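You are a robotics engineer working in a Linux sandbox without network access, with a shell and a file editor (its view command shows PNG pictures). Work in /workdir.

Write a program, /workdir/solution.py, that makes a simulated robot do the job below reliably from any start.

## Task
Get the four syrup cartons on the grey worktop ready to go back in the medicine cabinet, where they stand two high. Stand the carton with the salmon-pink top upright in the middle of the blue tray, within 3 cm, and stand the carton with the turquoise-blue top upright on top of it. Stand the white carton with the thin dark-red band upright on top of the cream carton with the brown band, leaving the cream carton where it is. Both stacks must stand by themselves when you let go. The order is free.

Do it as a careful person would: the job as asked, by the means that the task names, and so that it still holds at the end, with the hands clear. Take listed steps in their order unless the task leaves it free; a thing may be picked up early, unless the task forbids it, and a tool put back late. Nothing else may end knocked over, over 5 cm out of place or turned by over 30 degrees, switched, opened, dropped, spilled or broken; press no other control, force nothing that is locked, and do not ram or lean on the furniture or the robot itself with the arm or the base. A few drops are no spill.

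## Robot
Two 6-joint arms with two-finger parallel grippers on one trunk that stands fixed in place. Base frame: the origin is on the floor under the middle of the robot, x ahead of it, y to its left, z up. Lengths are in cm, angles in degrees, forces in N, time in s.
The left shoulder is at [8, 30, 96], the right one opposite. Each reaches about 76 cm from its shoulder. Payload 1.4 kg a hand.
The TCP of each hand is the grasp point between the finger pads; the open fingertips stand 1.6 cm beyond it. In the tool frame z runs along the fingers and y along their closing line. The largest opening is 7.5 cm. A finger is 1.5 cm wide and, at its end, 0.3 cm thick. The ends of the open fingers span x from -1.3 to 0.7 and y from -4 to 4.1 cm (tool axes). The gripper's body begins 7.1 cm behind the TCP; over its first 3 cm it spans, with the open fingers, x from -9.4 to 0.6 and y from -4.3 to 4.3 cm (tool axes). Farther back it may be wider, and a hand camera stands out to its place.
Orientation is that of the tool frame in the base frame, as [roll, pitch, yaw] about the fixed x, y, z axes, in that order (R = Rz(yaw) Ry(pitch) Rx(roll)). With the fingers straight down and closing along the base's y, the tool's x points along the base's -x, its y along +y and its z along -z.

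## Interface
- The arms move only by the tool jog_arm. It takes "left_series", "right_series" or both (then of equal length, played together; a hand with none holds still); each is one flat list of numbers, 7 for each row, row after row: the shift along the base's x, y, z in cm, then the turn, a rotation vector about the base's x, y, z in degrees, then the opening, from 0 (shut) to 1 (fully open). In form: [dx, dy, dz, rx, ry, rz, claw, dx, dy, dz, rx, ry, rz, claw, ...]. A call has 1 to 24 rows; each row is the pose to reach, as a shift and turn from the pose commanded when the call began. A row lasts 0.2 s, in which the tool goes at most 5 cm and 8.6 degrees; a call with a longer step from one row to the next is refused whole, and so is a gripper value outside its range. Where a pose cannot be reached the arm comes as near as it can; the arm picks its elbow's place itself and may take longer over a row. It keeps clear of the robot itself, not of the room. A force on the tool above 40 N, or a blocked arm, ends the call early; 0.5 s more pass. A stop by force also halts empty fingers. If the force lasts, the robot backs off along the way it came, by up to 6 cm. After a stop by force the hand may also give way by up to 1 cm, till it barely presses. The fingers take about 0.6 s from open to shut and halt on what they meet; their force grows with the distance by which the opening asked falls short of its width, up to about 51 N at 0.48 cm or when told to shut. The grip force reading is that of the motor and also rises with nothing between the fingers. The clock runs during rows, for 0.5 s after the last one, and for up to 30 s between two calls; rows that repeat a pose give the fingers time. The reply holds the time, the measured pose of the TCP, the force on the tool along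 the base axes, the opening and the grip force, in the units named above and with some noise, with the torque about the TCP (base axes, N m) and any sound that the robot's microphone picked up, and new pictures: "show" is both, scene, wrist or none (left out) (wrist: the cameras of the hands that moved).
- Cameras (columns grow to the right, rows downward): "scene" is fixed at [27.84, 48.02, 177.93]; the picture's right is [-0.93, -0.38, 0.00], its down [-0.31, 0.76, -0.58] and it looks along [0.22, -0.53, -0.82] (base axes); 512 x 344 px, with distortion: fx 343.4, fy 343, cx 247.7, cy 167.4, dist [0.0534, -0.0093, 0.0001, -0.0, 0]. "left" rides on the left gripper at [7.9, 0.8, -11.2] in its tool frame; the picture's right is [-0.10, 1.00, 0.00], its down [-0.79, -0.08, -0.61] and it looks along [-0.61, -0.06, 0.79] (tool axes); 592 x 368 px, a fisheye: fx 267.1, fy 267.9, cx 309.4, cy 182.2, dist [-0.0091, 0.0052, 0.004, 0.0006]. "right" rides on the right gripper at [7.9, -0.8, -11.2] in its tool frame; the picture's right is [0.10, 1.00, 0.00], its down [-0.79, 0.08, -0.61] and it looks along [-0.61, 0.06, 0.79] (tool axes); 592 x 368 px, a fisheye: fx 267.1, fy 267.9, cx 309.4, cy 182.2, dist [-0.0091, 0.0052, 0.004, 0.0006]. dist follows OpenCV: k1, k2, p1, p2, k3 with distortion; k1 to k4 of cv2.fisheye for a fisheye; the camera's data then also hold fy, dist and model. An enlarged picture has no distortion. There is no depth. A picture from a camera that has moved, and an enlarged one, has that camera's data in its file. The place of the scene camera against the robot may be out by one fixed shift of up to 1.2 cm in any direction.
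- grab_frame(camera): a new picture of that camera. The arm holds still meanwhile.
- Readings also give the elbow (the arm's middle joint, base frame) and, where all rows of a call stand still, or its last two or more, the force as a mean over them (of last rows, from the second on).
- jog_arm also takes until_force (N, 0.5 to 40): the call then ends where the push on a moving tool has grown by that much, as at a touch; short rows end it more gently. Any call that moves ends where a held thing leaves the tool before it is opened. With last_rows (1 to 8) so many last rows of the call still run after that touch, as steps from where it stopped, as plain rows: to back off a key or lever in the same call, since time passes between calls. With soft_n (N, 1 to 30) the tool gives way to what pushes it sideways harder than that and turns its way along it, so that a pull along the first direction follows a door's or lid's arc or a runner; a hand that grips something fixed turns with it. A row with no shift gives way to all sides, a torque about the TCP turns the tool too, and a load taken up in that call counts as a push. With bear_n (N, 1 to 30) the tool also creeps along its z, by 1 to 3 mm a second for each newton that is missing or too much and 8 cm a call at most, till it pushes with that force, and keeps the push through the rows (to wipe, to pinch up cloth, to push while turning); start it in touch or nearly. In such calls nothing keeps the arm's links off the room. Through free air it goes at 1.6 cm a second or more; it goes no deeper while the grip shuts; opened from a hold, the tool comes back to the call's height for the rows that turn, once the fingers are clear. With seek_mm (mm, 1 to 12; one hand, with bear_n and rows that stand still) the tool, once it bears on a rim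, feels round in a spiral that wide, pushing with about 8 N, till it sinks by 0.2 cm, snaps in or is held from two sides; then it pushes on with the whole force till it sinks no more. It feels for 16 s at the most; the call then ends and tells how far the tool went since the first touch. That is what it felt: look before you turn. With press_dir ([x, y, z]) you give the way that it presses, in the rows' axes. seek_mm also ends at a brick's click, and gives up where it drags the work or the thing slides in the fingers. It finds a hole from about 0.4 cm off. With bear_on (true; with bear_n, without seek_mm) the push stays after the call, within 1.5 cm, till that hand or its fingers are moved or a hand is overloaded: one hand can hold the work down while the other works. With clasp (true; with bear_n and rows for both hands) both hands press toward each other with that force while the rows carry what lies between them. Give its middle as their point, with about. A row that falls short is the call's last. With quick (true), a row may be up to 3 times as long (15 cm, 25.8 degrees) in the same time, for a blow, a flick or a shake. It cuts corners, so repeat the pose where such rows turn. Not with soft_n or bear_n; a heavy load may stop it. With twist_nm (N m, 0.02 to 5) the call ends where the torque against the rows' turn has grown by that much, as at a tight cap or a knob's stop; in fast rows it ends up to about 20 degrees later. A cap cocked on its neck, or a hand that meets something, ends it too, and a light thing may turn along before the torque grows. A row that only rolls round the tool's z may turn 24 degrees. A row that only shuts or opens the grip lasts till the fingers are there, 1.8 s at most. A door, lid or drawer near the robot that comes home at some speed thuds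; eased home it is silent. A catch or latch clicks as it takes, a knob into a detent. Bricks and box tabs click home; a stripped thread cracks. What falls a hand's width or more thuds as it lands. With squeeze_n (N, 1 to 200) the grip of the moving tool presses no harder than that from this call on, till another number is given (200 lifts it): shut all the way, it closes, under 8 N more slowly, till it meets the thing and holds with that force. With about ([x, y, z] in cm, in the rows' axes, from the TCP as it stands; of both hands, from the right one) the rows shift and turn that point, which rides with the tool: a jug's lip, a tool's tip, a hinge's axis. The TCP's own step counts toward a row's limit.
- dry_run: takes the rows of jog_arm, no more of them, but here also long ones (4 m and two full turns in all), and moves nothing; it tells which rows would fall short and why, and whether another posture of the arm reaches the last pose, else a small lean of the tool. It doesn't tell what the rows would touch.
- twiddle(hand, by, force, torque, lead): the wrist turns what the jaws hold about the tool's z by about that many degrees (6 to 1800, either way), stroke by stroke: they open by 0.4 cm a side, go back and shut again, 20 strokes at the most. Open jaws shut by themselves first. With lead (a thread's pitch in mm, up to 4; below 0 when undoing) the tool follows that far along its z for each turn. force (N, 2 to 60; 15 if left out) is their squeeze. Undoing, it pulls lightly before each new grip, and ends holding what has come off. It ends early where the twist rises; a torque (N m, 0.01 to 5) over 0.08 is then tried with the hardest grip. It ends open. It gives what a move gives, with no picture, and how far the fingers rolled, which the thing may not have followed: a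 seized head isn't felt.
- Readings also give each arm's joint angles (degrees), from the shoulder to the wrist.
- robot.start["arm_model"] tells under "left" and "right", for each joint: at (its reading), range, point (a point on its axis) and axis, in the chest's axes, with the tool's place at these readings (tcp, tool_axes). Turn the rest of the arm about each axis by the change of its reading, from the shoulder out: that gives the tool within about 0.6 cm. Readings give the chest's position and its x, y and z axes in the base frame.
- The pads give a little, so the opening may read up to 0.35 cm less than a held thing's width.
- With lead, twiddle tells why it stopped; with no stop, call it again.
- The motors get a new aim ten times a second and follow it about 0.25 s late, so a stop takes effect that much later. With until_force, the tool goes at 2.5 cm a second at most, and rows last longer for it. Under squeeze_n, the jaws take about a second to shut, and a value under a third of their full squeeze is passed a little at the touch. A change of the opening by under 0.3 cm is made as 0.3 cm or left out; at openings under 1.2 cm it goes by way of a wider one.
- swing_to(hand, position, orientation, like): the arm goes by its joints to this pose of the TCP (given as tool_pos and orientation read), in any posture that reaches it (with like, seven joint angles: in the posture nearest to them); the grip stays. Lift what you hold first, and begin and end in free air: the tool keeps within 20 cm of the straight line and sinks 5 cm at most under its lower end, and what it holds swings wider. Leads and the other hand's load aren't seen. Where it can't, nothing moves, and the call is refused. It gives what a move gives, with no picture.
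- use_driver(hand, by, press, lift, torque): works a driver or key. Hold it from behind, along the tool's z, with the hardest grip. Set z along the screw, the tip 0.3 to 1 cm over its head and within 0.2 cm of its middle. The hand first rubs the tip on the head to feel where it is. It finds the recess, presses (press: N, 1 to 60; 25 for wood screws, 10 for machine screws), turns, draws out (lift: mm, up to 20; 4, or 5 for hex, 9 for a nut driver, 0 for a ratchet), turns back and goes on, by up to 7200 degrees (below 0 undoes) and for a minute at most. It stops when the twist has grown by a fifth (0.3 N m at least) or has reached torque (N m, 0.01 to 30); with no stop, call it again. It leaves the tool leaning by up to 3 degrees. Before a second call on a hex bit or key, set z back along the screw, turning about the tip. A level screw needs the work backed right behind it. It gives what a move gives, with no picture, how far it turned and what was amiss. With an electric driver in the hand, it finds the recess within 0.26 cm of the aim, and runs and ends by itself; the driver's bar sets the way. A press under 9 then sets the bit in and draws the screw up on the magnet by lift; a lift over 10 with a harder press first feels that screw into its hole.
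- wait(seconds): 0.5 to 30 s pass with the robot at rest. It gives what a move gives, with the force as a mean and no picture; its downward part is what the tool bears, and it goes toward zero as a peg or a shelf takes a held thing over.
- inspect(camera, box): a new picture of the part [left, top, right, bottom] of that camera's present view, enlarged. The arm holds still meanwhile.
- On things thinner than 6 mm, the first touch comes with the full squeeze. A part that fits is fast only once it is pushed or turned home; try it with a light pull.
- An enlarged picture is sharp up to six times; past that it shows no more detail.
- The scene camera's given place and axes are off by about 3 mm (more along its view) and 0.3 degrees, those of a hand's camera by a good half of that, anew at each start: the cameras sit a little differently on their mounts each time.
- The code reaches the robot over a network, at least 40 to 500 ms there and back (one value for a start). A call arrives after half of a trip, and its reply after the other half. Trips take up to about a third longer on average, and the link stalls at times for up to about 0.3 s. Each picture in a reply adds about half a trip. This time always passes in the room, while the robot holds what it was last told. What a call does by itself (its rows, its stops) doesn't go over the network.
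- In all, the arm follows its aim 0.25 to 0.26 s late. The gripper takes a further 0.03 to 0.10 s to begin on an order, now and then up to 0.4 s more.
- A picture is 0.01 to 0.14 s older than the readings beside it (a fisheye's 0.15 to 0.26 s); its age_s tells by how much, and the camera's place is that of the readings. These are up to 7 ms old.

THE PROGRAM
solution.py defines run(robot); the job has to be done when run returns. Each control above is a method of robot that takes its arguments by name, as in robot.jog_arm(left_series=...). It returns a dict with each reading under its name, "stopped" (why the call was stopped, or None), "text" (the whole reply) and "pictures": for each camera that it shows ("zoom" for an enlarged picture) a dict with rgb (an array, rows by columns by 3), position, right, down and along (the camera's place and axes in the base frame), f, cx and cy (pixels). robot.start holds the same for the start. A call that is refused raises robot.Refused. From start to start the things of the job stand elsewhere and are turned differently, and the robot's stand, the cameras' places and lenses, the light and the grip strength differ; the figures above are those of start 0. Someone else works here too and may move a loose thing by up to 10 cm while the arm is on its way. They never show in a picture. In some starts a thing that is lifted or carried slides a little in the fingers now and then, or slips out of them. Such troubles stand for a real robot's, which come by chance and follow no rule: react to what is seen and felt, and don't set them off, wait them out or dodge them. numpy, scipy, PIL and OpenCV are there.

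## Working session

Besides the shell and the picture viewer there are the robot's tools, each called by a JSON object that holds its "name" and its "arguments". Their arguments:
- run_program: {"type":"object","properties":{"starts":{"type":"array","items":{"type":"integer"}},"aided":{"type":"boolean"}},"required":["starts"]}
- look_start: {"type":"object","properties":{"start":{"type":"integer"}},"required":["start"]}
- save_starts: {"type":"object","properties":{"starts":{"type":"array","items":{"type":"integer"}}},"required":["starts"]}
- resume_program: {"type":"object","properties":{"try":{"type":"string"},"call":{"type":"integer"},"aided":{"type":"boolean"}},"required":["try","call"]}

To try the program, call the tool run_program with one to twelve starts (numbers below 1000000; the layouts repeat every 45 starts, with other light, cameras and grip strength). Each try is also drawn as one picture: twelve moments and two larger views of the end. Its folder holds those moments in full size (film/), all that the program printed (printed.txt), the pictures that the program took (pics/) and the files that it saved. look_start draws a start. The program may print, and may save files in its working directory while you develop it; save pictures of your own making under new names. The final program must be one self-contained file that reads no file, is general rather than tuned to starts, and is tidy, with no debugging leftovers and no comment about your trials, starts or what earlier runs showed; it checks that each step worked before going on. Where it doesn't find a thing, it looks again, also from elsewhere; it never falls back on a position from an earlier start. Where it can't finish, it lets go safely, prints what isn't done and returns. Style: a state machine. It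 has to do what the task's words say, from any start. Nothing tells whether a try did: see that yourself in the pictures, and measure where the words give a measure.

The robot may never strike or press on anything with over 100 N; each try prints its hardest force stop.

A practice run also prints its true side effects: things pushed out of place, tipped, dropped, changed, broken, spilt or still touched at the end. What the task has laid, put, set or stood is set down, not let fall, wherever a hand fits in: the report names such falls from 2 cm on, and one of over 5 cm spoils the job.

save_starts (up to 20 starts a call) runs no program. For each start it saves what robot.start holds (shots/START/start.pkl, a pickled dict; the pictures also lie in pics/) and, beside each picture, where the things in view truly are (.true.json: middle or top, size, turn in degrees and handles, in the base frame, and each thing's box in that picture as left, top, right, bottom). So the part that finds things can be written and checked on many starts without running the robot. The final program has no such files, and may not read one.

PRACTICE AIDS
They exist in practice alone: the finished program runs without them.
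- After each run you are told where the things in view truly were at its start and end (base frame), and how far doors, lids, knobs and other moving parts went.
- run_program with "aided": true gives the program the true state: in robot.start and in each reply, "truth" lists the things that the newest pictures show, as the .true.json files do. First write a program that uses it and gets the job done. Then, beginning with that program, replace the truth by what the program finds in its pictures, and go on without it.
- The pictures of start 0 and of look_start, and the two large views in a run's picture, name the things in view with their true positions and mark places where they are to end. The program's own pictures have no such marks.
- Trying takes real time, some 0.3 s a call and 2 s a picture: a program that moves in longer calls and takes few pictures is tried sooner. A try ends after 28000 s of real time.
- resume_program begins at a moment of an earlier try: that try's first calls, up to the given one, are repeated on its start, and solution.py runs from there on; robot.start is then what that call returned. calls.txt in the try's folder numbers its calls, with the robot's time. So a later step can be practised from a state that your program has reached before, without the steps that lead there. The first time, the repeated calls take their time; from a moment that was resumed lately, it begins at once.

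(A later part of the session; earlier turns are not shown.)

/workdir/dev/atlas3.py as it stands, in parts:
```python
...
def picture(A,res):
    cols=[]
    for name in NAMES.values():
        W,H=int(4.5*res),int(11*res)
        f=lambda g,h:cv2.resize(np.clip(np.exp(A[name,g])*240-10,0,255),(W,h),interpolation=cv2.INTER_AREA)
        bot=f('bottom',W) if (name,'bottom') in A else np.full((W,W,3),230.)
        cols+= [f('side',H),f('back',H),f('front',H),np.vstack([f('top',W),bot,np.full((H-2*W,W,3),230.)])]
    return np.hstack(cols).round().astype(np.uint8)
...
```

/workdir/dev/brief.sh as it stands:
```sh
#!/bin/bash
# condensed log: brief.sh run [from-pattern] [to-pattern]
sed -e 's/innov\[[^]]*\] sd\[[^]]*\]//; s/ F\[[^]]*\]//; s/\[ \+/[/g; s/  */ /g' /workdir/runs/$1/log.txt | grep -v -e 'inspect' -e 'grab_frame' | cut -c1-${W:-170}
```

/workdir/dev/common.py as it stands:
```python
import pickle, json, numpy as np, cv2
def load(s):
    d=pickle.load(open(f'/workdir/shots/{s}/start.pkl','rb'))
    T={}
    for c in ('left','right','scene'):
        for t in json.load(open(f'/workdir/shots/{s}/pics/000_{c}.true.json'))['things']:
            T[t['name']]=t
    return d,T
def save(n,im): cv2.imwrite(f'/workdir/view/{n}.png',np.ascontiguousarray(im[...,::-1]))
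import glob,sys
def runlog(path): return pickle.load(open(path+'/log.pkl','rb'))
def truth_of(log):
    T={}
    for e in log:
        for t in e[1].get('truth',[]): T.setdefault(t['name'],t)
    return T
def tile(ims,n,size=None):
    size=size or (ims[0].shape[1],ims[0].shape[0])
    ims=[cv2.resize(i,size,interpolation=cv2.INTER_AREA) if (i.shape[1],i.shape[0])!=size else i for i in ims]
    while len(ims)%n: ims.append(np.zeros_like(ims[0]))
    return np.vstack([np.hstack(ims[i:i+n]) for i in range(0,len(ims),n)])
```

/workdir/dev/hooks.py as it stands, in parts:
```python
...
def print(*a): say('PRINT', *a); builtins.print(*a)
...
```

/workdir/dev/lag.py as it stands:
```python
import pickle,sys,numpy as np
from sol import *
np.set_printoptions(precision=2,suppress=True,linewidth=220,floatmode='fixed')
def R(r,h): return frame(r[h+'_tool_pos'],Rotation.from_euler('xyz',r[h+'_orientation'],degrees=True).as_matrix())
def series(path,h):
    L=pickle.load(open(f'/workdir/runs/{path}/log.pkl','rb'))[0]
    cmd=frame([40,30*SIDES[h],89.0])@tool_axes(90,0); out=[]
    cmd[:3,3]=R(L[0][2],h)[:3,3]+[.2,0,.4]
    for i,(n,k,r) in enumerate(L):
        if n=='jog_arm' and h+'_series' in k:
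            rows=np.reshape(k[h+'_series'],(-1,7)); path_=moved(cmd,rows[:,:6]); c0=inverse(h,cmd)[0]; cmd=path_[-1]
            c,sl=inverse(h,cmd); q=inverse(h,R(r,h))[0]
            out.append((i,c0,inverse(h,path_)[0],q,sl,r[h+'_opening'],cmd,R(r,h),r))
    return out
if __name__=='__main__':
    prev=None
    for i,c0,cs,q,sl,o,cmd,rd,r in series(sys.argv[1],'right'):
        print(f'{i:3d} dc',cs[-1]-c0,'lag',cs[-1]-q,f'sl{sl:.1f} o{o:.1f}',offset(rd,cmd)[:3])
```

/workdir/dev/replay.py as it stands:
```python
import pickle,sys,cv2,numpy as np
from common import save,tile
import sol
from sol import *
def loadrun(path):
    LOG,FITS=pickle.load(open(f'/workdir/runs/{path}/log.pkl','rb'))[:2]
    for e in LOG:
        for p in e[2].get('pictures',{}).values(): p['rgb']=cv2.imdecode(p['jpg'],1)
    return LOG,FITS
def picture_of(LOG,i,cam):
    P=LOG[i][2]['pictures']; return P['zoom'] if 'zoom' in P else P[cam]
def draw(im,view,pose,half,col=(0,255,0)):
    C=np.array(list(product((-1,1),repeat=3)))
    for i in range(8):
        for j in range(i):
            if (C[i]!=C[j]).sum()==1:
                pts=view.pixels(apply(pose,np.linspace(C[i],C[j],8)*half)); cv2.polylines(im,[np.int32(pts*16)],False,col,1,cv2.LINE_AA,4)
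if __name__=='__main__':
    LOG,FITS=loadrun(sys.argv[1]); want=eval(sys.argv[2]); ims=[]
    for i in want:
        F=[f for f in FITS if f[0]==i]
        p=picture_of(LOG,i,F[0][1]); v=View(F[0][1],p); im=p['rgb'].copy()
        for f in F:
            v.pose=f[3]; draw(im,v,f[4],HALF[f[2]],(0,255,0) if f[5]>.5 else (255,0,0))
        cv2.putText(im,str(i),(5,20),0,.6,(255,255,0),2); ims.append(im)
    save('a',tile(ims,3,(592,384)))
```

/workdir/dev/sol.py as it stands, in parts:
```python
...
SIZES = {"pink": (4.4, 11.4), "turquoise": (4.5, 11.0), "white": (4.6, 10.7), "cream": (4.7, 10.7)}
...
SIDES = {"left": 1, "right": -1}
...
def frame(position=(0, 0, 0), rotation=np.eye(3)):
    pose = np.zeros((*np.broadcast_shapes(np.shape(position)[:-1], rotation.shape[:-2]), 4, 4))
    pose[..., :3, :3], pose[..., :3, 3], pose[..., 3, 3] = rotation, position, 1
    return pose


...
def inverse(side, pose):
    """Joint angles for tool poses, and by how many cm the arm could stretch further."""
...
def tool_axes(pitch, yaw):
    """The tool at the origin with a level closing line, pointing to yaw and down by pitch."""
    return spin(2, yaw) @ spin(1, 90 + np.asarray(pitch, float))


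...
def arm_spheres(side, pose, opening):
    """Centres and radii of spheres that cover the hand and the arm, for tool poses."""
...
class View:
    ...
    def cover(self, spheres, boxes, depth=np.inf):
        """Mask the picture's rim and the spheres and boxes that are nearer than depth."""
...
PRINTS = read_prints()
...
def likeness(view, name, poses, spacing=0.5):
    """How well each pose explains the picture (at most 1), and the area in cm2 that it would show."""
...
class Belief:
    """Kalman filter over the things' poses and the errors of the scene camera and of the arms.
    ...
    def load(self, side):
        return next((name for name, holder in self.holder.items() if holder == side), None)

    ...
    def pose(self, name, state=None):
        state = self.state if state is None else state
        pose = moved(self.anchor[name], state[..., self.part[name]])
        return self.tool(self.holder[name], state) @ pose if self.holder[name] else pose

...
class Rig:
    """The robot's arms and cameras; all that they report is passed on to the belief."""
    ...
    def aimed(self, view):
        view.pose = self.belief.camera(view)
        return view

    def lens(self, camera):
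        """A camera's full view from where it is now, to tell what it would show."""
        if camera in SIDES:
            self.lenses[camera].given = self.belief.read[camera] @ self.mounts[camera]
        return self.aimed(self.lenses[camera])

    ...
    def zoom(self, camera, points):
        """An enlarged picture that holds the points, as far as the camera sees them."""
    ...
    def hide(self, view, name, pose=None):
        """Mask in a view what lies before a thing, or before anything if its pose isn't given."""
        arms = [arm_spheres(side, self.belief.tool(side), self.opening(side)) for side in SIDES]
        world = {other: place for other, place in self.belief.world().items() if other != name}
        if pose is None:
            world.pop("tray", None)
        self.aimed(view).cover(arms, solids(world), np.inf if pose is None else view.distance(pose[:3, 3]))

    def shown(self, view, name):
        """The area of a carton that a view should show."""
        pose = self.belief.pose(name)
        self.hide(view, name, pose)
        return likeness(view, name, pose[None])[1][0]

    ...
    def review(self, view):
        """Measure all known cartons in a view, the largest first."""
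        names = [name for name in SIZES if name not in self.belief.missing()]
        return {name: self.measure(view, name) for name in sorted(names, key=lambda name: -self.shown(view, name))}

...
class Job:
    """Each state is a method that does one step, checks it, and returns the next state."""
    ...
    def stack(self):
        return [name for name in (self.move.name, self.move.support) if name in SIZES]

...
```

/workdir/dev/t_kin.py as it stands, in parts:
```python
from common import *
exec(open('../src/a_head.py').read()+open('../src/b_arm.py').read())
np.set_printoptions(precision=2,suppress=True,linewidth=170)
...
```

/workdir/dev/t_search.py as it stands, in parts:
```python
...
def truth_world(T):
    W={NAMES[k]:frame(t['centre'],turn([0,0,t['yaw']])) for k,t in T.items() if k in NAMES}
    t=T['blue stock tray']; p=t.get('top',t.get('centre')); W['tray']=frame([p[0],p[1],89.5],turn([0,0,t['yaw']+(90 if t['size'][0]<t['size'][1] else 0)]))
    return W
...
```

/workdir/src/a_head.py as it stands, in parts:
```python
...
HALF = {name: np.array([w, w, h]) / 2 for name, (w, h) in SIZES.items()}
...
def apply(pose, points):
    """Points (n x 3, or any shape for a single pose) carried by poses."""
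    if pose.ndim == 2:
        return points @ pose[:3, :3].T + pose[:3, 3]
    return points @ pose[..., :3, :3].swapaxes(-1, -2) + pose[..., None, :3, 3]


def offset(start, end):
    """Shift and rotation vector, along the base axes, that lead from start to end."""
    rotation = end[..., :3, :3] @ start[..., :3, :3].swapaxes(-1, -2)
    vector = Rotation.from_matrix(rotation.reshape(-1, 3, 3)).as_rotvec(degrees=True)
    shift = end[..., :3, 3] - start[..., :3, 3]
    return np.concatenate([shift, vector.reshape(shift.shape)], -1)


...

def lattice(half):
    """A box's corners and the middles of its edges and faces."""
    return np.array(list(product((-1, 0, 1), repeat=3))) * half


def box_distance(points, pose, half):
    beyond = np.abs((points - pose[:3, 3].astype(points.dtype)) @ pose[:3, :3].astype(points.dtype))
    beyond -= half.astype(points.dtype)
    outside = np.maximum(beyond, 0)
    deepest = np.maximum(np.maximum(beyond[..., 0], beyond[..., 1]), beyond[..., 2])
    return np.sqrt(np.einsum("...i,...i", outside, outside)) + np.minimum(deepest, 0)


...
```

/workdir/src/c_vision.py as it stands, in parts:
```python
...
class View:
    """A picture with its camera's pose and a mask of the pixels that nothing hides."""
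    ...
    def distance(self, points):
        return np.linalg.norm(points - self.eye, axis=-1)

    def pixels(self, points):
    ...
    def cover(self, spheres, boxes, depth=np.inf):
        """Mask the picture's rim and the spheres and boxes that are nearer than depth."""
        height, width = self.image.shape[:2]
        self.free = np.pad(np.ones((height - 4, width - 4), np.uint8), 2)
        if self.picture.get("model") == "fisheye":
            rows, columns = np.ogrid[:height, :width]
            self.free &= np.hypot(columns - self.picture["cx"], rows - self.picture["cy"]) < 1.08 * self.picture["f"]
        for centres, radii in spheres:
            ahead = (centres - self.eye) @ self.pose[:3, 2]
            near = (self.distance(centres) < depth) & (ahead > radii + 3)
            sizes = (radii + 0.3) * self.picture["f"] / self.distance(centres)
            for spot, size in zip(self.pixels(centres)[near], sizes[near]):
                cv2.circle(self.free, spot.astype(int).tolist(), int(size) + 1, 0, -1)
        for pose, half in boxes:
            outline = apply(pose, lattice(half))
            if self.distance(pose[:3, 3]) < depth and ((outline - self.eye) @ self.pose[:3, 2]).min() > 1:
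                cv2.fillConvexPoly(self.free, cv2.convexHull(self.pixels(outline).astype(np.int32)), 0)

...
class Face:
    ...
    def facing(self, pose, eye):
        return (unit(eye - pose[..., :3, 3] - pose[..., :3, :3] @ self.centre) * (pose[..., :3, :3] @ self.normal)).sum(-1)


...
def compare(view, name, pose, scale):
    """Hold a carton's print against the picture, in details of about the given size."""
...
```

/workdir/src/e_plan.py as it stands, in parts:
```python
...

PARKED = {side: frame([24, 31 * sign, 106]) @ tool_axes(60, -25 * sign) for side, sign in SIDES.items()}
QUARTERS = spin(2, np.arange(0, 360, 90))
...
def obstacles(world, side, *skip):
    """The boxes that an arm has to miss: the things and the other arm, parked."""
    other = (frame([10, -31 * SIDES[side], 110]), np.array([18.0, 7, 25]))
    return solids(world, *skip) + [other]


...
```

```bash
cd /workdir/runs; ../dev/brief.sh 009_start7 | awk '/== carry pink/,/== approach/' | grep -v -e 'cream' -e white -e 'scene turq' ; python - <<'E'
import pickle
L=pickle.load(open('/workdir/runs/009_start3/log.pkl','rb'))[0]
print([l for l in L[28][2]['text'].split('\n') if not l.startswith(('left_','right_','chest'))])
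E
cd ../dev; sed -i "s/series(sys.argv\[1\],'right')/series(sys.argv[1],sys.argv[2])/" lag.py; python lag.py 009_start3 left | sed -n 1,32p
```

```text
== carry pink
 route clear 3.6 top 108 0.1s
 #62 t107.0 r 14r d[14.62 6.22 7.60] -> [65.17 -13.78 104.48] err[-0.15 0.20 0.65] 1.4deg sl3.80 o4.37 g16.9 
 #63 t109.3 r 14r d[10.08 1.88 -4.69] -> [73.64 -12.31 106.72] err[-1.61 -0.41 6.93] 2.2deg sl0.04 o4.37 g17.2 right hand out of reach, approached as far as the arm can: 
 right pink True q0.41/12 q0.41/12 grip[0.49 0.15 2.13] p13.7 tilt4.0 low99.11 T err[-0.67 -0.32 0.05] tilt=2
 scene pink False q0.01/0 q0.01/0 grip[0.49 0.15 2.13] p13.7 tilt4.0 low99.11 T err[-0.67 -0.32 0.05] tilt=2
 left pink False q0.01/0 q0.26/7 grip[0.49 0.15 2.13] p13.7 tilt4.0 low99.11 T err[-0.67 -0.32 0.05] tilt=2
 scene pink False q0.00/0 q0.00/0 grip[0.49 0.15 2.13] p13.7 tilt4.0 low99.11 T err[-0.67 -0.31 0.05] tilt=2
 tray scene True q0.97 [75.11 -11.99] T err[-0.24 0.09]
== set_down pink
 #68 t115.8 r 15r d[1.86 0.47 -9.32] -> [75.43 -11.90 97.70] err[-0.07 -0.06 0.30] 0.1deg sl2.62 o4.37 g16.5 
 #69 t117.3 r 4r d[0.07 0.06 -0.80] -> [75.46 -11.87 96.81] err[-0.04 -0.03 -0.09] 0.2deg sl2.77 o4.37 g16.2 
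 #70 t118.7 r 3r d[0.02 0.02 -0.50] -> [75.49 -11.80 96.19] err[0.01 0.05 -0.12] 0.3deg sl2.81 o4.37 g17.0 
 #71 t120.1 r 3r d[0.00 -0.03 -0.50] -> [75.48 -11.81 95.58] err[-0.01 0.02 -0.11] 0.2deg sl3.02 o4.37 g17.1 
 #72 t121.4 r 3r d[0.01 -0.02 -0.50] -> [75.47 -11.86 95.26] err[-0.02 -0.03 0.18] 0.2deg sl3.15 o4.37 g16.8 
 #73 t122.8 r 3r d[0.01 0.01 -0.50] -> [75.56 -11.88 95.25] err[0.08 -0.03 0.49] 1.1deg sl3.30 o4.37 g16.7 
 #74 t124.1 r 3r d[-0.05 0.02 -0.50] -> [75.57 -11.86 95.22] err[0.06 -0.00 0.47] 0.8deg sl3.29 o4.37 g16.8 
 #75 t125.5 r 3r d[-0.06 0.01 -0.50] -> [75.63 -11.87 95.21] err[0.12 -0.02 0.49] 0.6deg sl3.19 o4.37 g16.9 
 right pink False q0.06/2 q0.06/2 grip[0.49 0.15 2.13] p13.7 tilt0.9 low87.67 T err[-0.46 -0.13 0.01] tilt=7
== release pink
 #77 t128.2 r 4r d[0.00 0.00 0.00] -> [75.62 -11.86 95.25] err[-0.01 0.01 0.04] 0.0deg sl3.19 o7.48 g0.0 
 right pink False q0.02/0 q0.02/0 T err[-1.37 -0.22 0.00]
 #79 t131.5 r 10r d[0.03 0.01 7.00] -> [75.88 -11.79 101.01] err[0.23 0.06 -1.24] 0.5deg sl1.39 o7.48 g0.2 
 scene pink True q0.06/1 q0.46/9 T err[-0.31 0.17 0.00]
== choose pink
 PLAN tu r c8 p11 s0.0 b1.5 l4 pink[76.01 -11.73] 0.0s
== approach turquoise
['t: 53.1', "left joints allow a turn about the tool's z of: [120.0, -120.0]"]
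  1 dc [ 12.39 -57.08  16.30  16.16 -18.07  32.93] lag [ 0.79  0.49 -1.10  0.97 -1.08  0.19] sl16.6 o7.5 [-0.03 -0.06  0.36]
 10 dc [-32.74  37.67 -31.78 -13.56  -6.27  -2.07] lag [ 0.37  1.66 -2.85  1.11 -1.03 -0.16] sl7.6 o7.5 [ 0.54 -0.26  0.49]
 11 dc [-27.04  33.72 -30.35  -9.99  -5.63  -1.26] lag [-0.04  2.22 -4.07  1.95 -0.94 -0.51] sl2.1 o7.5 [ 0.06 -0.54  0.19]
 15 dc [0.00 0.00 0.00 0.00 0.00 0.00] lag [-0.04  2.11 -3.88  1.83 -0.88 -0.59] sl2.1 o7.5 [ 0.06 -0.52  0.19]
 16 dc [ 0.19 -0.93  5.97 -4.60 -0.21 -0.09] lag [ 0.11  1.35 -2.30  1.50 -0.76 -0.64] sl2.9 o7.5 [-0.01 -0.19 -0.02]
 17 dc [ 0.14 -0.56  1.21 -0.17  0.13 -0.04] lag [ 0.27  0.72 -2.08  1.39 -0.70 -0.65] sl3.1 o7.5 [ 0.08 -0.05  0.44]
 18 dc [ 0.16 -0.61  0.17 -0.09  0.06 -0.02] lag [ 0.35  0.27 -2.15  1.65 -0.66 -0.32] sl3.1 o7.5 [0.10 0.09 0.84]
 19 dc [ 0.08 -0.43 -0.09  0.28  0.05  0.34] lag [ 0.34 -0.09 -2.27  1.69 -0.52 -0.14] sl3.1 o7.5 [0.13 0.11 1.22]
 20 dc [ -0.01  -1.84  16.02 -14.63   0.14   0.18] lag [ 0.37  0.09 -1.60  0.93 -0.59  0.11] sl6.0 o7.5 [ 0.34 -0.07  0.80]
 22 dc [ 0.25  1.24 -1.21  0.14 -0.16  0.44] lag [ 0.55  1.25 -2.41  1.25 -0.73 -0.15] sl5.7 o7.5 [ 0.55 -0.12  0.21]
 23 dc [ 0.17  1.14 -0.81  0.31 -0.12 -0.27] lag [ 0.44  1.41 -2.62  1.35 -0.57 -0.42] sl5.6 o7.5 [ 0.50 -0.18  0.15]
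 24 dc [0.00 0.00 0.00 0.00 0.00 0.00] lag [ 0.43  1.29 -2.31  1.33 -0.62 -0.41] sl5.6 o4.4 [ 0.41 -0.11  0.07]
 25 dc [ 0.00  0.14 -8.19  8.05 -0.00  0.00] lag [ 0.38  0.74 -2.64  0.59 -0.52 -0.53] sl4.0 o4.4 [ 0.59 -0.35  0.93]
 27 dc [ 16.23  11.72 -35.74  16.60  17.02 -17.05] lag [ 0.29  3.57 -8.64  3.22 -0.34 -0.89] sl0.2 o4.4 [ 0.67 -0.24  1.21]
 28 dc [ 12.49   8.89  -4.04 -10.87  12.71 -13.28] lag [ 0.25  2.62 -7.40  2.04 -0.44 -0.95] sl0.1 o4.4 [ 0.73 -0.15  1.67]
 33 dc [  0.28  -8.10  21.26 -14.49  -0.79  -0.10] lag [ 0.30 -1.34 -2.51 -1.23 -0.67 -0.94] sl1.4 o4.4 [ 0.97 -0.24  3.56]
 34 dc [ 0.05 -1.42  0.99 -1.90 -0.24  0.02] lag [ 0.26 -0.53 -3.15 -0.23 -0.52 -0.70] sl1.5 o4.4 [ 0.77 -0.16  2.93]
 35 dc [-0.04  0.36 -0.00  0.80  0.15  0.29] lag [ 0.29 -0.01 -3.61  0.37 -0.46 -0.43] sl1.5 o4.4 [ 0.77 -0.08  2.51]
 36 dc [ 0.02  0.25  0.38 -0.17  0.05  0.18] lag [ 0.27  0.37 -3.66  0.41 -0.46 -0.21] sl1.6 o4.4 [ 0.80 -0.09  2.13]
 37 dc [-0.01  0.32  0.31 -0.23  0.01  0.21] lag [ 0.34  0.46 -2.60 -0.35 -0.54 -0.08] sl1.6 o4.4 [ 0.80 -0.03  1.48]
 38 dc [ 0.04  0.23  0.47 -0.31 -0.05  0.15] lag [ 0.34  0.51 -2.31 -0.39 -0.56  0.04] sl1.7 o4.4 [ 0.76 -0.01  1.23]
 39 dc [ 0.01  0.02  0.90 -0.59 -0.03  0.13] lag [ 0.31  0.67 -3.23  0.19 -0.52 -0.31] sl1.8 o4.4 [ 0.83 -0.09  1.55]
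 40 dc [-0.02 -0.11  1.36 -1.28  0.04 -0.21] lag [ 0.32  0.63 -2.09 -0.54 -0.51 -0.49] sl1.9 o4.4 [ 0.77 -0.06  0.98]
 41 dc [ 0.00  0.00  0.97 -0.72  0.02 -0.19] lag [ 0.32  0.60 -2.31 -0.54 -0.52 -0.49] sl2.1 o4.4 [ 0.84 -0.09  1.17]
 42 dc [ 0.00 -0.13  1.45 -1.41 -0.01 -0.06] lag [ 0.33  0.41 -1.26 -1.21 -0.53 -0.55] sl2.2 o4.4 [ 0.76 -0.06  0.80]
 43 dc [ 0.00 -0.15  1.34 -1.07 -0.01 -0.06] lag [ 0.36  0.36 -1.43 -0.96 -0.57 -0.59] sl2.4 o4.4 [ 0.75 -0.03  0.92]
 44 dc [ 0.03 -0.13  1.35 -1.17 -0.03 -0.04] lag [ 0.36  0.34 -1.03 -0.20 -0.48 -0.70] sl2.6 o4.4 [0.42 0.09 0.44]
 45 dc [ 0.01 -0.04  0.68  0.17  0.05 -0.08] lag [ 0.33  0.28 -0.58  0.42 -0.43 -0.62] sl2.7 o4.4 [ 0.10  0.17 -0.00]
 46 dc [-0.02 -0.03  0.59  0.40  0.05  0.03] lag [ 0.30  0.69 -1.03  1.82 -0.39 -0.64] sl2.8 o4.4 [-0.21  0.25 -0.50]
 49 dc [0.00 0.00 0.00 0.00 0.00 0.00] lag [ 0.35  0.55 -0.74  0.97 -0.64 -0.62] sl2.8 o7.4 [-0.04  0.18 -0.32]
 51 dc [  0.00  11.20 -37.86  26.67  -0.00   0.00] lag [  0.29   7.51 -14.52   7.78  -0.49  -0.66] sl-0.0 o7.4 [ 0.32  0.03 -0.34]
 53 dc [-10.78   1.37   0.00  -6.39 -27.04  11.33] lag [-0.07  2.63 -7.59  3.65 -1.06 -0.16] sl-0.4 o7.4 [ 0.08 -0.47  1.54]
```

```bash
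cd /workdir/dev; ./brief.sh 009_start7 | awk '/== approach pink/,/== carry/' | grep -v -e 'cream' -e white -e 'scene turq'; python - <<'E'
import pickle
L,F,S=pickle.load(open('/workdir/runs/009_start7/log.pkl','rb'))
print([(f[0],f[1][0],f[2][:2],round(float(f[5]),2)) for f in F if f[2]=='pink'])
E
python replay.py 009_start7 "(53,54,59,61,64,65,66,76,80)" || true
```

```text
== approach pink
 route clear 3.3 top 106 0.1s
 #49 t83.6 r 15r d[16.56 0.46 -1.50] -> [40.22 -30.57 104.36] err[-0.48 0.05 -0.19] 1.0deg sl15.13 o7.5 g0.0 
 #50 t87.4 r 15r d[11.05 10.18 -1.52] -> [51.51 -20.51 103.15] err[0.24 -0.12 0.31] 0.5deg sl13.13 o7.5 g0.2 
 right turquoise True q0.87/12 T err[-0.11 0.14 -0.00]
 right pink True q0.87/7 T err[-0.09 0.21 0.00]
 scene pink True q0.79/21 T err[-0.09 0.21 0.00]
 scene pink True q0.79/21 T err[-0.08 0.21 0.00]
 tray scene True q1.00 [75.15 -12.06] T err[-0.25 0.09]
 #54 t90.3 r 4r d[0.00 0.00 0.00] -> [51.51 -20.50 103.14] err[0.00 0.01 -0.01] 0.1deg sl13.17 o7.5 g0.0 
 #55 t92.3 r 6r d[-0.41 0.37 -2.24] -> [51.16 -20.16 101.19] err[0.06 -0.03 0.29] 0.4deg sl14.33 o7.5 g0.0 
 #56 t93.7 r 3r d[-0.06 0.03 -0.29] -> [51.14 -20.06 101.03] err[0.04 0.07 0.13] 0.6deg sl14.40 o7.5 g0.0 
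 #57 t96.4 r 10r d[-0.07 -0.09 -6.13] -> [51.08 -20.07 94.89] err[0.01 0.08 -0.01] 0.3deg sl17.14 o7.5 g0.1 
== grasp pink
 right turquoise True q0.71/30 T err[-0.11 0.13 -0.00]
 right pink True q0.58/19 T err[-0.09 0.21 -0.00]
 #59 t100.7 r 4r d[0.00 0.00 0.00] -> [51.07 -20.04 94.54] err[-0.01 0.03 -0.35] 0.3deg sl17.41 o4.37 g16.6 
 #60 t102.6 r 6r d[0.02 0.01 3.50] -> [50.70 -20.20 96.23] err[-0.39 -0.17 -1.81] 2.7deg sl16.26 o4.37 g16.3 
 right turquoise True q0.70/27 T err[-0.11 0.12 0.00]
 right pink True q0.44/14 q0.44/14 grip[0.27 0.17 2.00] p16.3 tilt5.5 low88.22 T err[-0.35 0.44 -0.12] tilt=3
== choose pink
 PLAN pi r c2 p16 s0.3 b3.7 l0 tray[75.05 -12.02] | tu r c6 p11 s0.6 b1.5 l0 pink[75.05 -12.02] 0.1s
== carry pink
[(4, 's', 'pi', 0.87), (4, 's', 'pi', 0.09), (4, 's', 'pi', 0.1), (4, 's', 'pi', 0.06), (9, 'r', 'pi', 0.6), (11, 'l', 'pi', 0.46), (13, 's', 'pi', 0.77), (18, 'l', 'pi', 0.43), (18, 'l', 'pi', 0.44), (25, 'l', 'pi', 0.47), (27, 'l', 'pi', 0.43), (27, 'l', 'pi', 0.69), (29, 'r', 'pi', 0.76), (30, 's', 'pi', 0.76), (41, 'l', 'pi', 0.64), (44, 'l', 'pi', 0.64), (51, 'r', 'pi', 0.87), (52, 's', 'pi', 0.79), (53, 's', 'pi', 0.79), (58, 'r', 'pi', 0.58), (61, 'r', 'pi', 0.44), (61, 'r', 'pi', 0.44), (64, 'r', 'pi', 0.41), (64, 'r', 'pi', 0.41), (65, 's', 'pi', 0.01), (65, 's', 'pi', 0.01), (66, 'l', 'pi', 0.01), (66, 'l', 'pi', 0.26), (67, 's', 'pi', 0.0), (67, 's', 'pi', 0.0), (76, 'r', 'pi', 0.06), (76, 'r', 'pi', 0.06), (78, 'r', 'pi', 0.02), (78, 'r', 'pi', 0.02), (80, 's', 'pi', 0.06), (80, 's', 'pi', 0.46), (83, 's', 'pi', 0.62), (93, 's', 'pi', 0.68), (94, 'l', 'pi', 0.46), (95, 's', 'pi', 0.65), (102, 's', 'pi', 0.71), (106, 's', 'pi', 0.72), (109, 's', 'pi', 0.65), (110, 's', 'pi', 0.72)]Traceback (most recent call last):
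  File "/workdir/dev/replay.py", line 22, in <module>
    p=picture_of(LOG,i,F[0][1]); v=View(F[0][1],p); im=p['rgb'].copy()
                       ~^^^
IndexError: list index out of range
```

```bash
cd /workdir/dev; python replay.py 009_start7 "(51,58,61,64,65,66,76,78,80)"
```

```text
(no output)
```

View /workdir/view/a.png

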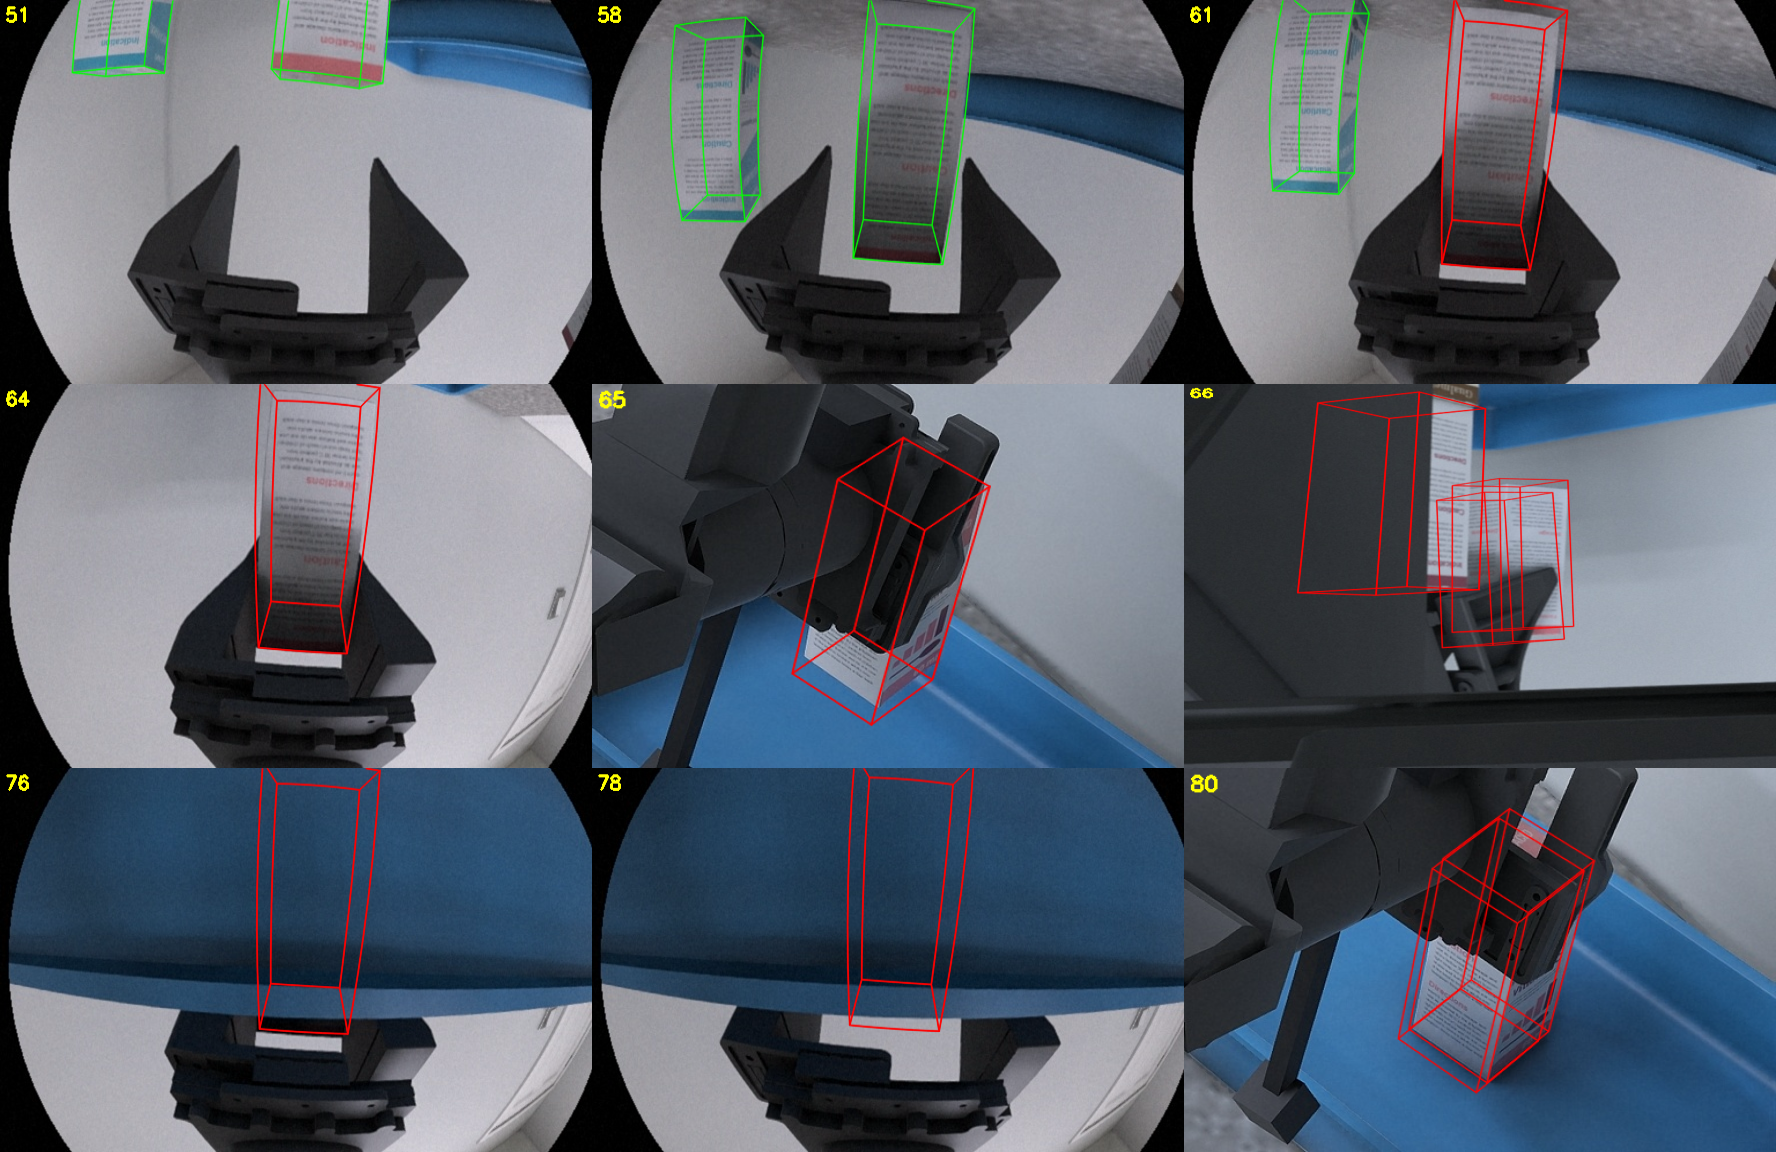

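```bash
cd /workdir/dev; cat >> replay.py <<'E'
E
cat > rp.py <<'E'
from replay import *
import copy
np.set_printoptions(precision=2,suppress=True,linewidth=200,floatmode='fixed')
NAMES={'vitamin C syrup carton':'pink','multivitamin carton':'turquoise','allergy syrup carton':'white','cough syrup carton':'cream','blue stock tray':'tray'}
def full(path):
    LOG,FITS,SNAP=pickle.load(open(f'/workdir/runs/{path}/log.pkl','rb'))
    return LOG,FITS,SNAP
def rig_at(LOG,snap):
    i,cam,b,rd=snap
    rig=Rig.__new__(Rig); rig.belief=Belief(); rig.belief.__dict__.update(copy.deepcopy(b)); rig.readings=dict(rd)
    p=dict(picture_of(LOG,i,cam)); p['rgb']=cv2.imdecode(p['jpg'],1)
    return rig,rig.aimed(View(cam,p))
def truth_at(LOG,i): return {NAMES[t['name']]:t for t in LOG[i][2].get('truth',[]) if t['name'] in NAMES}
def faces_image(view,name,pose,res=24):
    out=[]
    for f in PRINTS[name]:
        if f.facing(pose,view.eye)<.2: continue
        n=np.rint(f.size*res).astype(int); a,b=np.meshgrid(*((np.arange(k)+.5)/k-.5 for k in n))
        P=apply(pose,f.centre+np.stack([a,b],-1)*f.size@[f.right,f.down]); uv=view.pixels(P)
        im=cv2.remap(view.picture['rgb'],uv,None,cv2.INTER_CUBIC); fr=cv2.remap(view.free,uv,None,cv2.INTER_NEAREST)
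        lg=np.log(im.astype(np.float32)+10); lg=lg-cv2.GaussianBlur(lg.mean(2),(0,0),20)[...,None]; im=np.uint8(np.clip(170*np.exp(1.5*lg),0,255)); im[fr==0,1]//=2
        lg=np.pad(f.colours,((1,1),(1,1),(0,0)),'edge')@np.linalg.inv(np.float32([[0.33, 1, -0.5], [0.34, -1, -0.5], [0.33, 0, 1]])); lg=cv2.resize(lg,n.tolist(),interpolation=cv2.INTER_CUBIC); lg=lg-cv2.GaussianBlur(lg.mean(2),(0,0),20)[...,None]
        both=np.hstack([im,np.uint8(np.clip(170*np.exp(1.5*lg),0,255))]); out.append(np.pad(both,((0,int(11.5*res)-len(both)),(0,6),(0,0))))
    return np.hstack(out)
E
python - <<'E'
from rp import *
L,F,S=full('009_start7'); S={s[0]:s for s in S}; ims=[]
for i in (58,61,64):
    rig,v=rig_at(L,S[i]); e=rig.belief.pose('pink'); rig.hide(v,'pink',e)
    if i==61: g=np.linalg.inv(v.pose)@e
    if i==64: e=v.pose@g
    f=[f for f in F if f[0]==i and f[2]=='pink'][0]; fit=v.pose@np.linalg.inv(f[3])@f[4]
    print(i,offset(e,fit),compare(v,'pink',e,.13).quality,compare(v,'pink',fit,.13).quality,truth_at(L,i)['pink'])
    ims+=[faces_image(v,'pink',e,40),faces_image(v,'pink',fit,40)]
save('a',np.vstack([np.hstack(ims[0::2]),np.hstack(ims[1::2])]))
E
```

```text
58 [-0.07  0.15 -0.01  0.43  0.45  0.60] 0.5330829154125811 0.5757107999506463 {'name': 'vitamin C syrup carton', 'centre': [51.3, -20.1, 92.7], 'size': [4.4, 4.4, 11.4], 'yaw': -38.0, 'tilt': 0, 'foot_top_z': [87.0, 98.4]}
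61 [-0.45  0.15 -0.15  2.75  3.46 -0.11] 0.39606371151863773 0.4421469032719032 {'name': 'vitamin C syrup carton', 'centre': [50.7, -20.4, 94.3], 'size': [4.4, 4.4, 11.4], 'yaw': -38.0, 'tilt': 3, 'foot_top_z': [88.5, 100.1]}
64 [-0.62 -0.36 -0.28 -3.13  6.32  2.41] 0.32125348203102727 0.4010017730044017 {'name': 'vitamin C syrup carton', 'centre': [73.7, -12.2, 104.9], 'size': [4.4, 4.4, 11.4], 'yaw': 13.0, 'tilt': 2, 'foot_top_z': [99.1, 110.7]}
```

View /workdir/view/a.png

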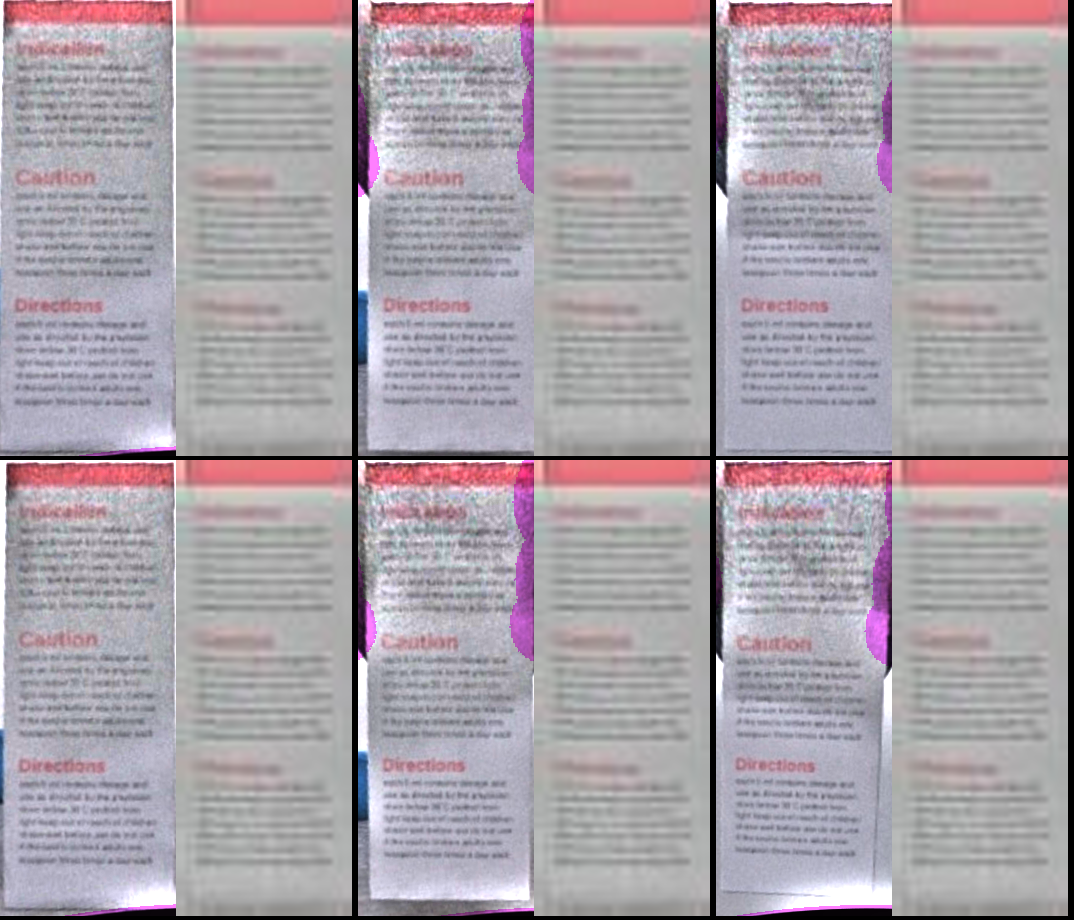

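```bash
cd /workdir/dev; cat t_search.py | head -30; cat > t_park.py <<'E'
from t_search import *
import sol
from sol import *
np.set_printoptions(precision=2,suppress=True,linewidth=200)
D=[]
for s in range(45):
    d,T=load(s); W=truth_world(T); D.append((s,View('scene',d['pictures']['scene']),W))
print(np.array([v.eye for s,v,W in D]).round(0)[:45].T)
for x,y,z,p,yaw in [(24,31,106,60,25),(27,31,112,30,25),(25,31,108,30,25),(24,29,108,35,25),(25,33,108,30,20),(25,28,108,30,35),(26,31,105,30,25),(24,31,108,40,25)]:
    P={side:frame([x,y*sg,z])@tool_axes(p,-yaw*sg) for side,sg in SIDES.items()}
    q,sl=inverse('left',P['left']); arms=[arm_spheres(side,P[side],7.5) for side in SIDES]; out=[]
    for s,v,W in D:
        for n in SIZES:
            if n not in W: continue
            v.cover([],[]); a0=likeness(v,n,W[n][None])[1][0]; v.cover(arms,[]); a=likeness(v,n,W[n][None])[1][0]
            if a<.8*a0: out.append((s,n[:2],round(a/a0,2)))
    print((x,y,z,p,yaw),q.round(0),'low',(arms[0][0][:,2]-arms[0][1])[:-10].min().round(1),[(a,b,float(c)) for a,b,c in out])
E
python t_park.py; python -c "
import cv2,numpy as np
print(cv2.__version__, cv2.imencode('.webp',np.zeros((8,8,3),np.uint8))[0])
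from PIL import features; print(features.check('webp'))"
```

```text
import os; os.environ['OMP_NUM_THREADS']='1'
from common import *
from sol import *
import time
np.set_printoptions(precision=2,suppress=True,linewidth=170)
NAMES={'vitamin C syrup carton':'pink','multivitamin carton':'turquoise','allergy syrup carton':'white','cough syrup carton':'cream'}
def truth_world(T):
    W={NAMES[k]:frame(t['centre'],turn([0,0,t['yaw']])) for k,t in T.items() if k in NAMES}
    t=T['blue stock tray']; p=t.get('top',t.get('centre')); W['tray']=frame([p[0],p[1],89.5],turn([0,0,t['yaw']+(90 if t['size'][0]<t['size'][1] else 0)]))
    return W
def readpose(r,h): return frame(r[h+'_tool_pos'],Rotation.from_euler('xyz',r[h+'_orientation'],degrees=True).as_matrix())
if __name__=='__main__':
  rng=np.random.default_rng(0); errs=pickle.load(open('scene_err.pkl','rb'))
  for path in sorted(glob.glob('../runs/00[67]_*')):
    L=runlog(path); W=truth_world(truth_of(L))
    for tag,r,_ in L:
        if 'left_tool_pos' in r: last=r
        if tag!='start' and 'scene' in r.get('pictures',{}): break
    v=View('scene',r['pictures']['scene']); v.cover([arm_spheres(h,readpose(last,h),7.5) for h in SIDES],[])
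    x=errs[path]; v.pose=moved(v.given,-x[:6])
    t0=time.time(); f=fit_tray(v); e=offset(W['tray'],f.pose); print(path[-11:],'tray',e[:2],round((e[5]+90)%180-90,1),round(f.quality,2),f.area,round(time.time()-t0,2),end=' | ')
    for n in SIZES:
        t0=time.time(); P=frame(field(1.5)[:,None]+UP*(WORKTOP+HALF[n][2]),turn(np.outer(np.arange(0,360,22.5),UP))).reshape(-1,4,4)
        B=sift(v,n,P,np.diag([.5,.5,0,0,0,8.])**2,3,rng); s=likeness(v,n,np.array(B+[W[n]]),.5)[0]
        print(n[:2],[f'{apart(b,W[n]):.1f}/{offset(b,W[n])[5]:.0f}' for b in B[:1]],s,end=' ')
    print(round(time.time()-t0,2))
[[  28.   87.   23.   53.   18.   62.   78.   23.   64.   10.   76.   83.   10.    9.   83.   13.   59.   71.   29.   62.   24.   60.   28.   73.   73.   49.   50.   59.   51.   36.   38.   55.
    83.   80.   25.   72.   31.   85.   41.   61.   76.   23.   64.   31.   23.]
 [  48. -112.   48.  -69.   55.  -63.   54.  -62.  -83.  -65.   52.   95.  -61.   55.   64.  -46.  -72.  -70.   48.  104.   79.  -57.  -45.   62.  -55.   53.  -64.   55.   60.   75.  -50.   70.
   -81.  -64.  -69.   64.  -61.   78.  -54.  -59.   58.   56.  -81.   54.   55.]
 [ 178.  171.  170.  159.  161.  180.  176.  171.  161.  159.  172.  177.  204.  161.  164.  175.  159.  163.  178.  173.  203.  177.  181.  177.  176.  181.  170.  169.  181.  156.  180.  155.
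   200.  176.  167.  164.  168.  206.  175.  175.  179.  173.  153.  176.  170.]]
(24, 31, 106, 60, 25) [ 12. -31. 110.  77. -17.  33.] low 104.4 [(9, 'pi', 0.68)]
(27, 31, 112, 30, 25) [ 32. -40. 112.  64. -46.  37.] low 109.2 []
(25, 31, 108, 30, 25) [ 38. -46. 122.  65. -50.  44.] low 105.2 []
(24, 29, 108, 35, 25) [ 25. -49. 121.  65. -39.  34.] low 106.5 []
(25, 33, 108, 30, 20) [ 44. -45. 122.  65. -51.  45.] low 105.2 []
(25, 28, 108, 30, 35) [ 29. -45. 122.  66. -51.  46.] low 105.2 []
(26, 31, 105, 30, 25) [ 35. -48. 131.  56. -48.  40.] low 102.2 []
(24, 31, 108, 40, 25) [ 30. -42. 116.  72. -39.  42.] low 106.6 []
4.12.0 True
True
```

```bash
cd /workdir/dev; python - <<'E'
def sub(path,old,new):
    s=open(path).read(); assert s.count(old)==1,(path,old); open(path,'w').write(s.replace(old,new))
sub('../src/e_plan.py','frame([24, 31 * sign, 106]) @ tool_axes(60, -25 * sign)','frame([27, 30 * sign, 112]) @ tool_axes(28, -28 * sign)')
sub('../src/e_plan.py','np.array([18.0, 7, 25])','np.array([19.0, 8, 25])')
sub('../src/c_vision.py','''            outline = apply(pose, lattice(half))
            if self.distance(pose[:3, 3]) < depth and ((outline - self.eye) @ self.pose[:3, 2]).min() > 1:
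''','''            outline = apply(pose, lattice(half, 7))
            outline = outline[(outline - self.eye) @ self.pose[:3, 2] > 0.1]
            if self.distance(pose[:3, 3]) < depth and len(outline) > 2:
''')
sub('../src/a_head.py','''def lattice(half):
    """A box's corners and the middles of its edges and faces."""
    return np.array(list(product((-1, 0, 1), repeat=3))) * half''','''def lattice(half, count=3):
    """Evenly spaced points that fill a box, corners included."""
    return np.array(list(product(np.linspace(-1, 1, count), repeat=3))) * half''')
E
python build.py; cat > t_pick.py <<'E'
from t_search import *
cams=[(PARKED[s]@frame([7.9,0,-11.2]))[:3,3] for s in SIDES]; Q={}
for s in range(45):
    d,T=load(s); W=truth_world(T); q=np.zeros((4,3))
    for i,n in enumerate(SIZES):
        for k,g in ((0,0),(2,0),(1,1),(3,2)):
            for c in cams:
                f=PRINTS[n][k].facing(W[n],c); dist=np.linalg.norm(W[n][:3,3]-c)
                line=np.linspace(c,W[n][:3,3],40); free=min(box_distance(line,W[m],HALF[m]).min() for m in SIZES if m!=n)>2.5
                q[i,g]+=(f>.7)*free*min(1,f*45/dist)
    Q[s]=q
tot=np.zeros((4,3)); ch=[]
for _ in range(12):
    s=max((s for s in Q if s not in ch),key=lambda s:np.log(tot+Q[s]+.2).sum()); ch.append(s); tot+=Q[s]
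print(ch,tot)
E
python t_pick.py; cat > collect.py <<'E'
def _choose(s):
    for side in SIDES:
        for name in SIZES:
            pose = s.belief.pose(name); lens = s.rig.lens(side)
            if max(f.facing(pose, lens.eye) for f in PRINTS[name][:4]) > .6 and s.rig.shown(lens, name) > 20: s.rig.review(s.rig.zoom(side, apply(pose, lattice(HALF[name] + .5))))
Job.choose = _choose
E
python build.py hooks.py collect.py
```

```text
1384 lines
[7, 33, 27, 42, 37, 21, 18, 44, 14, 40, 17, 32] [[7.3  3.71 3.5 ]
 [8.39 2.76 3.56]
 [5.52 4.29 4.79]
 [5.58 3.4  4.23]]
1478 lines
```

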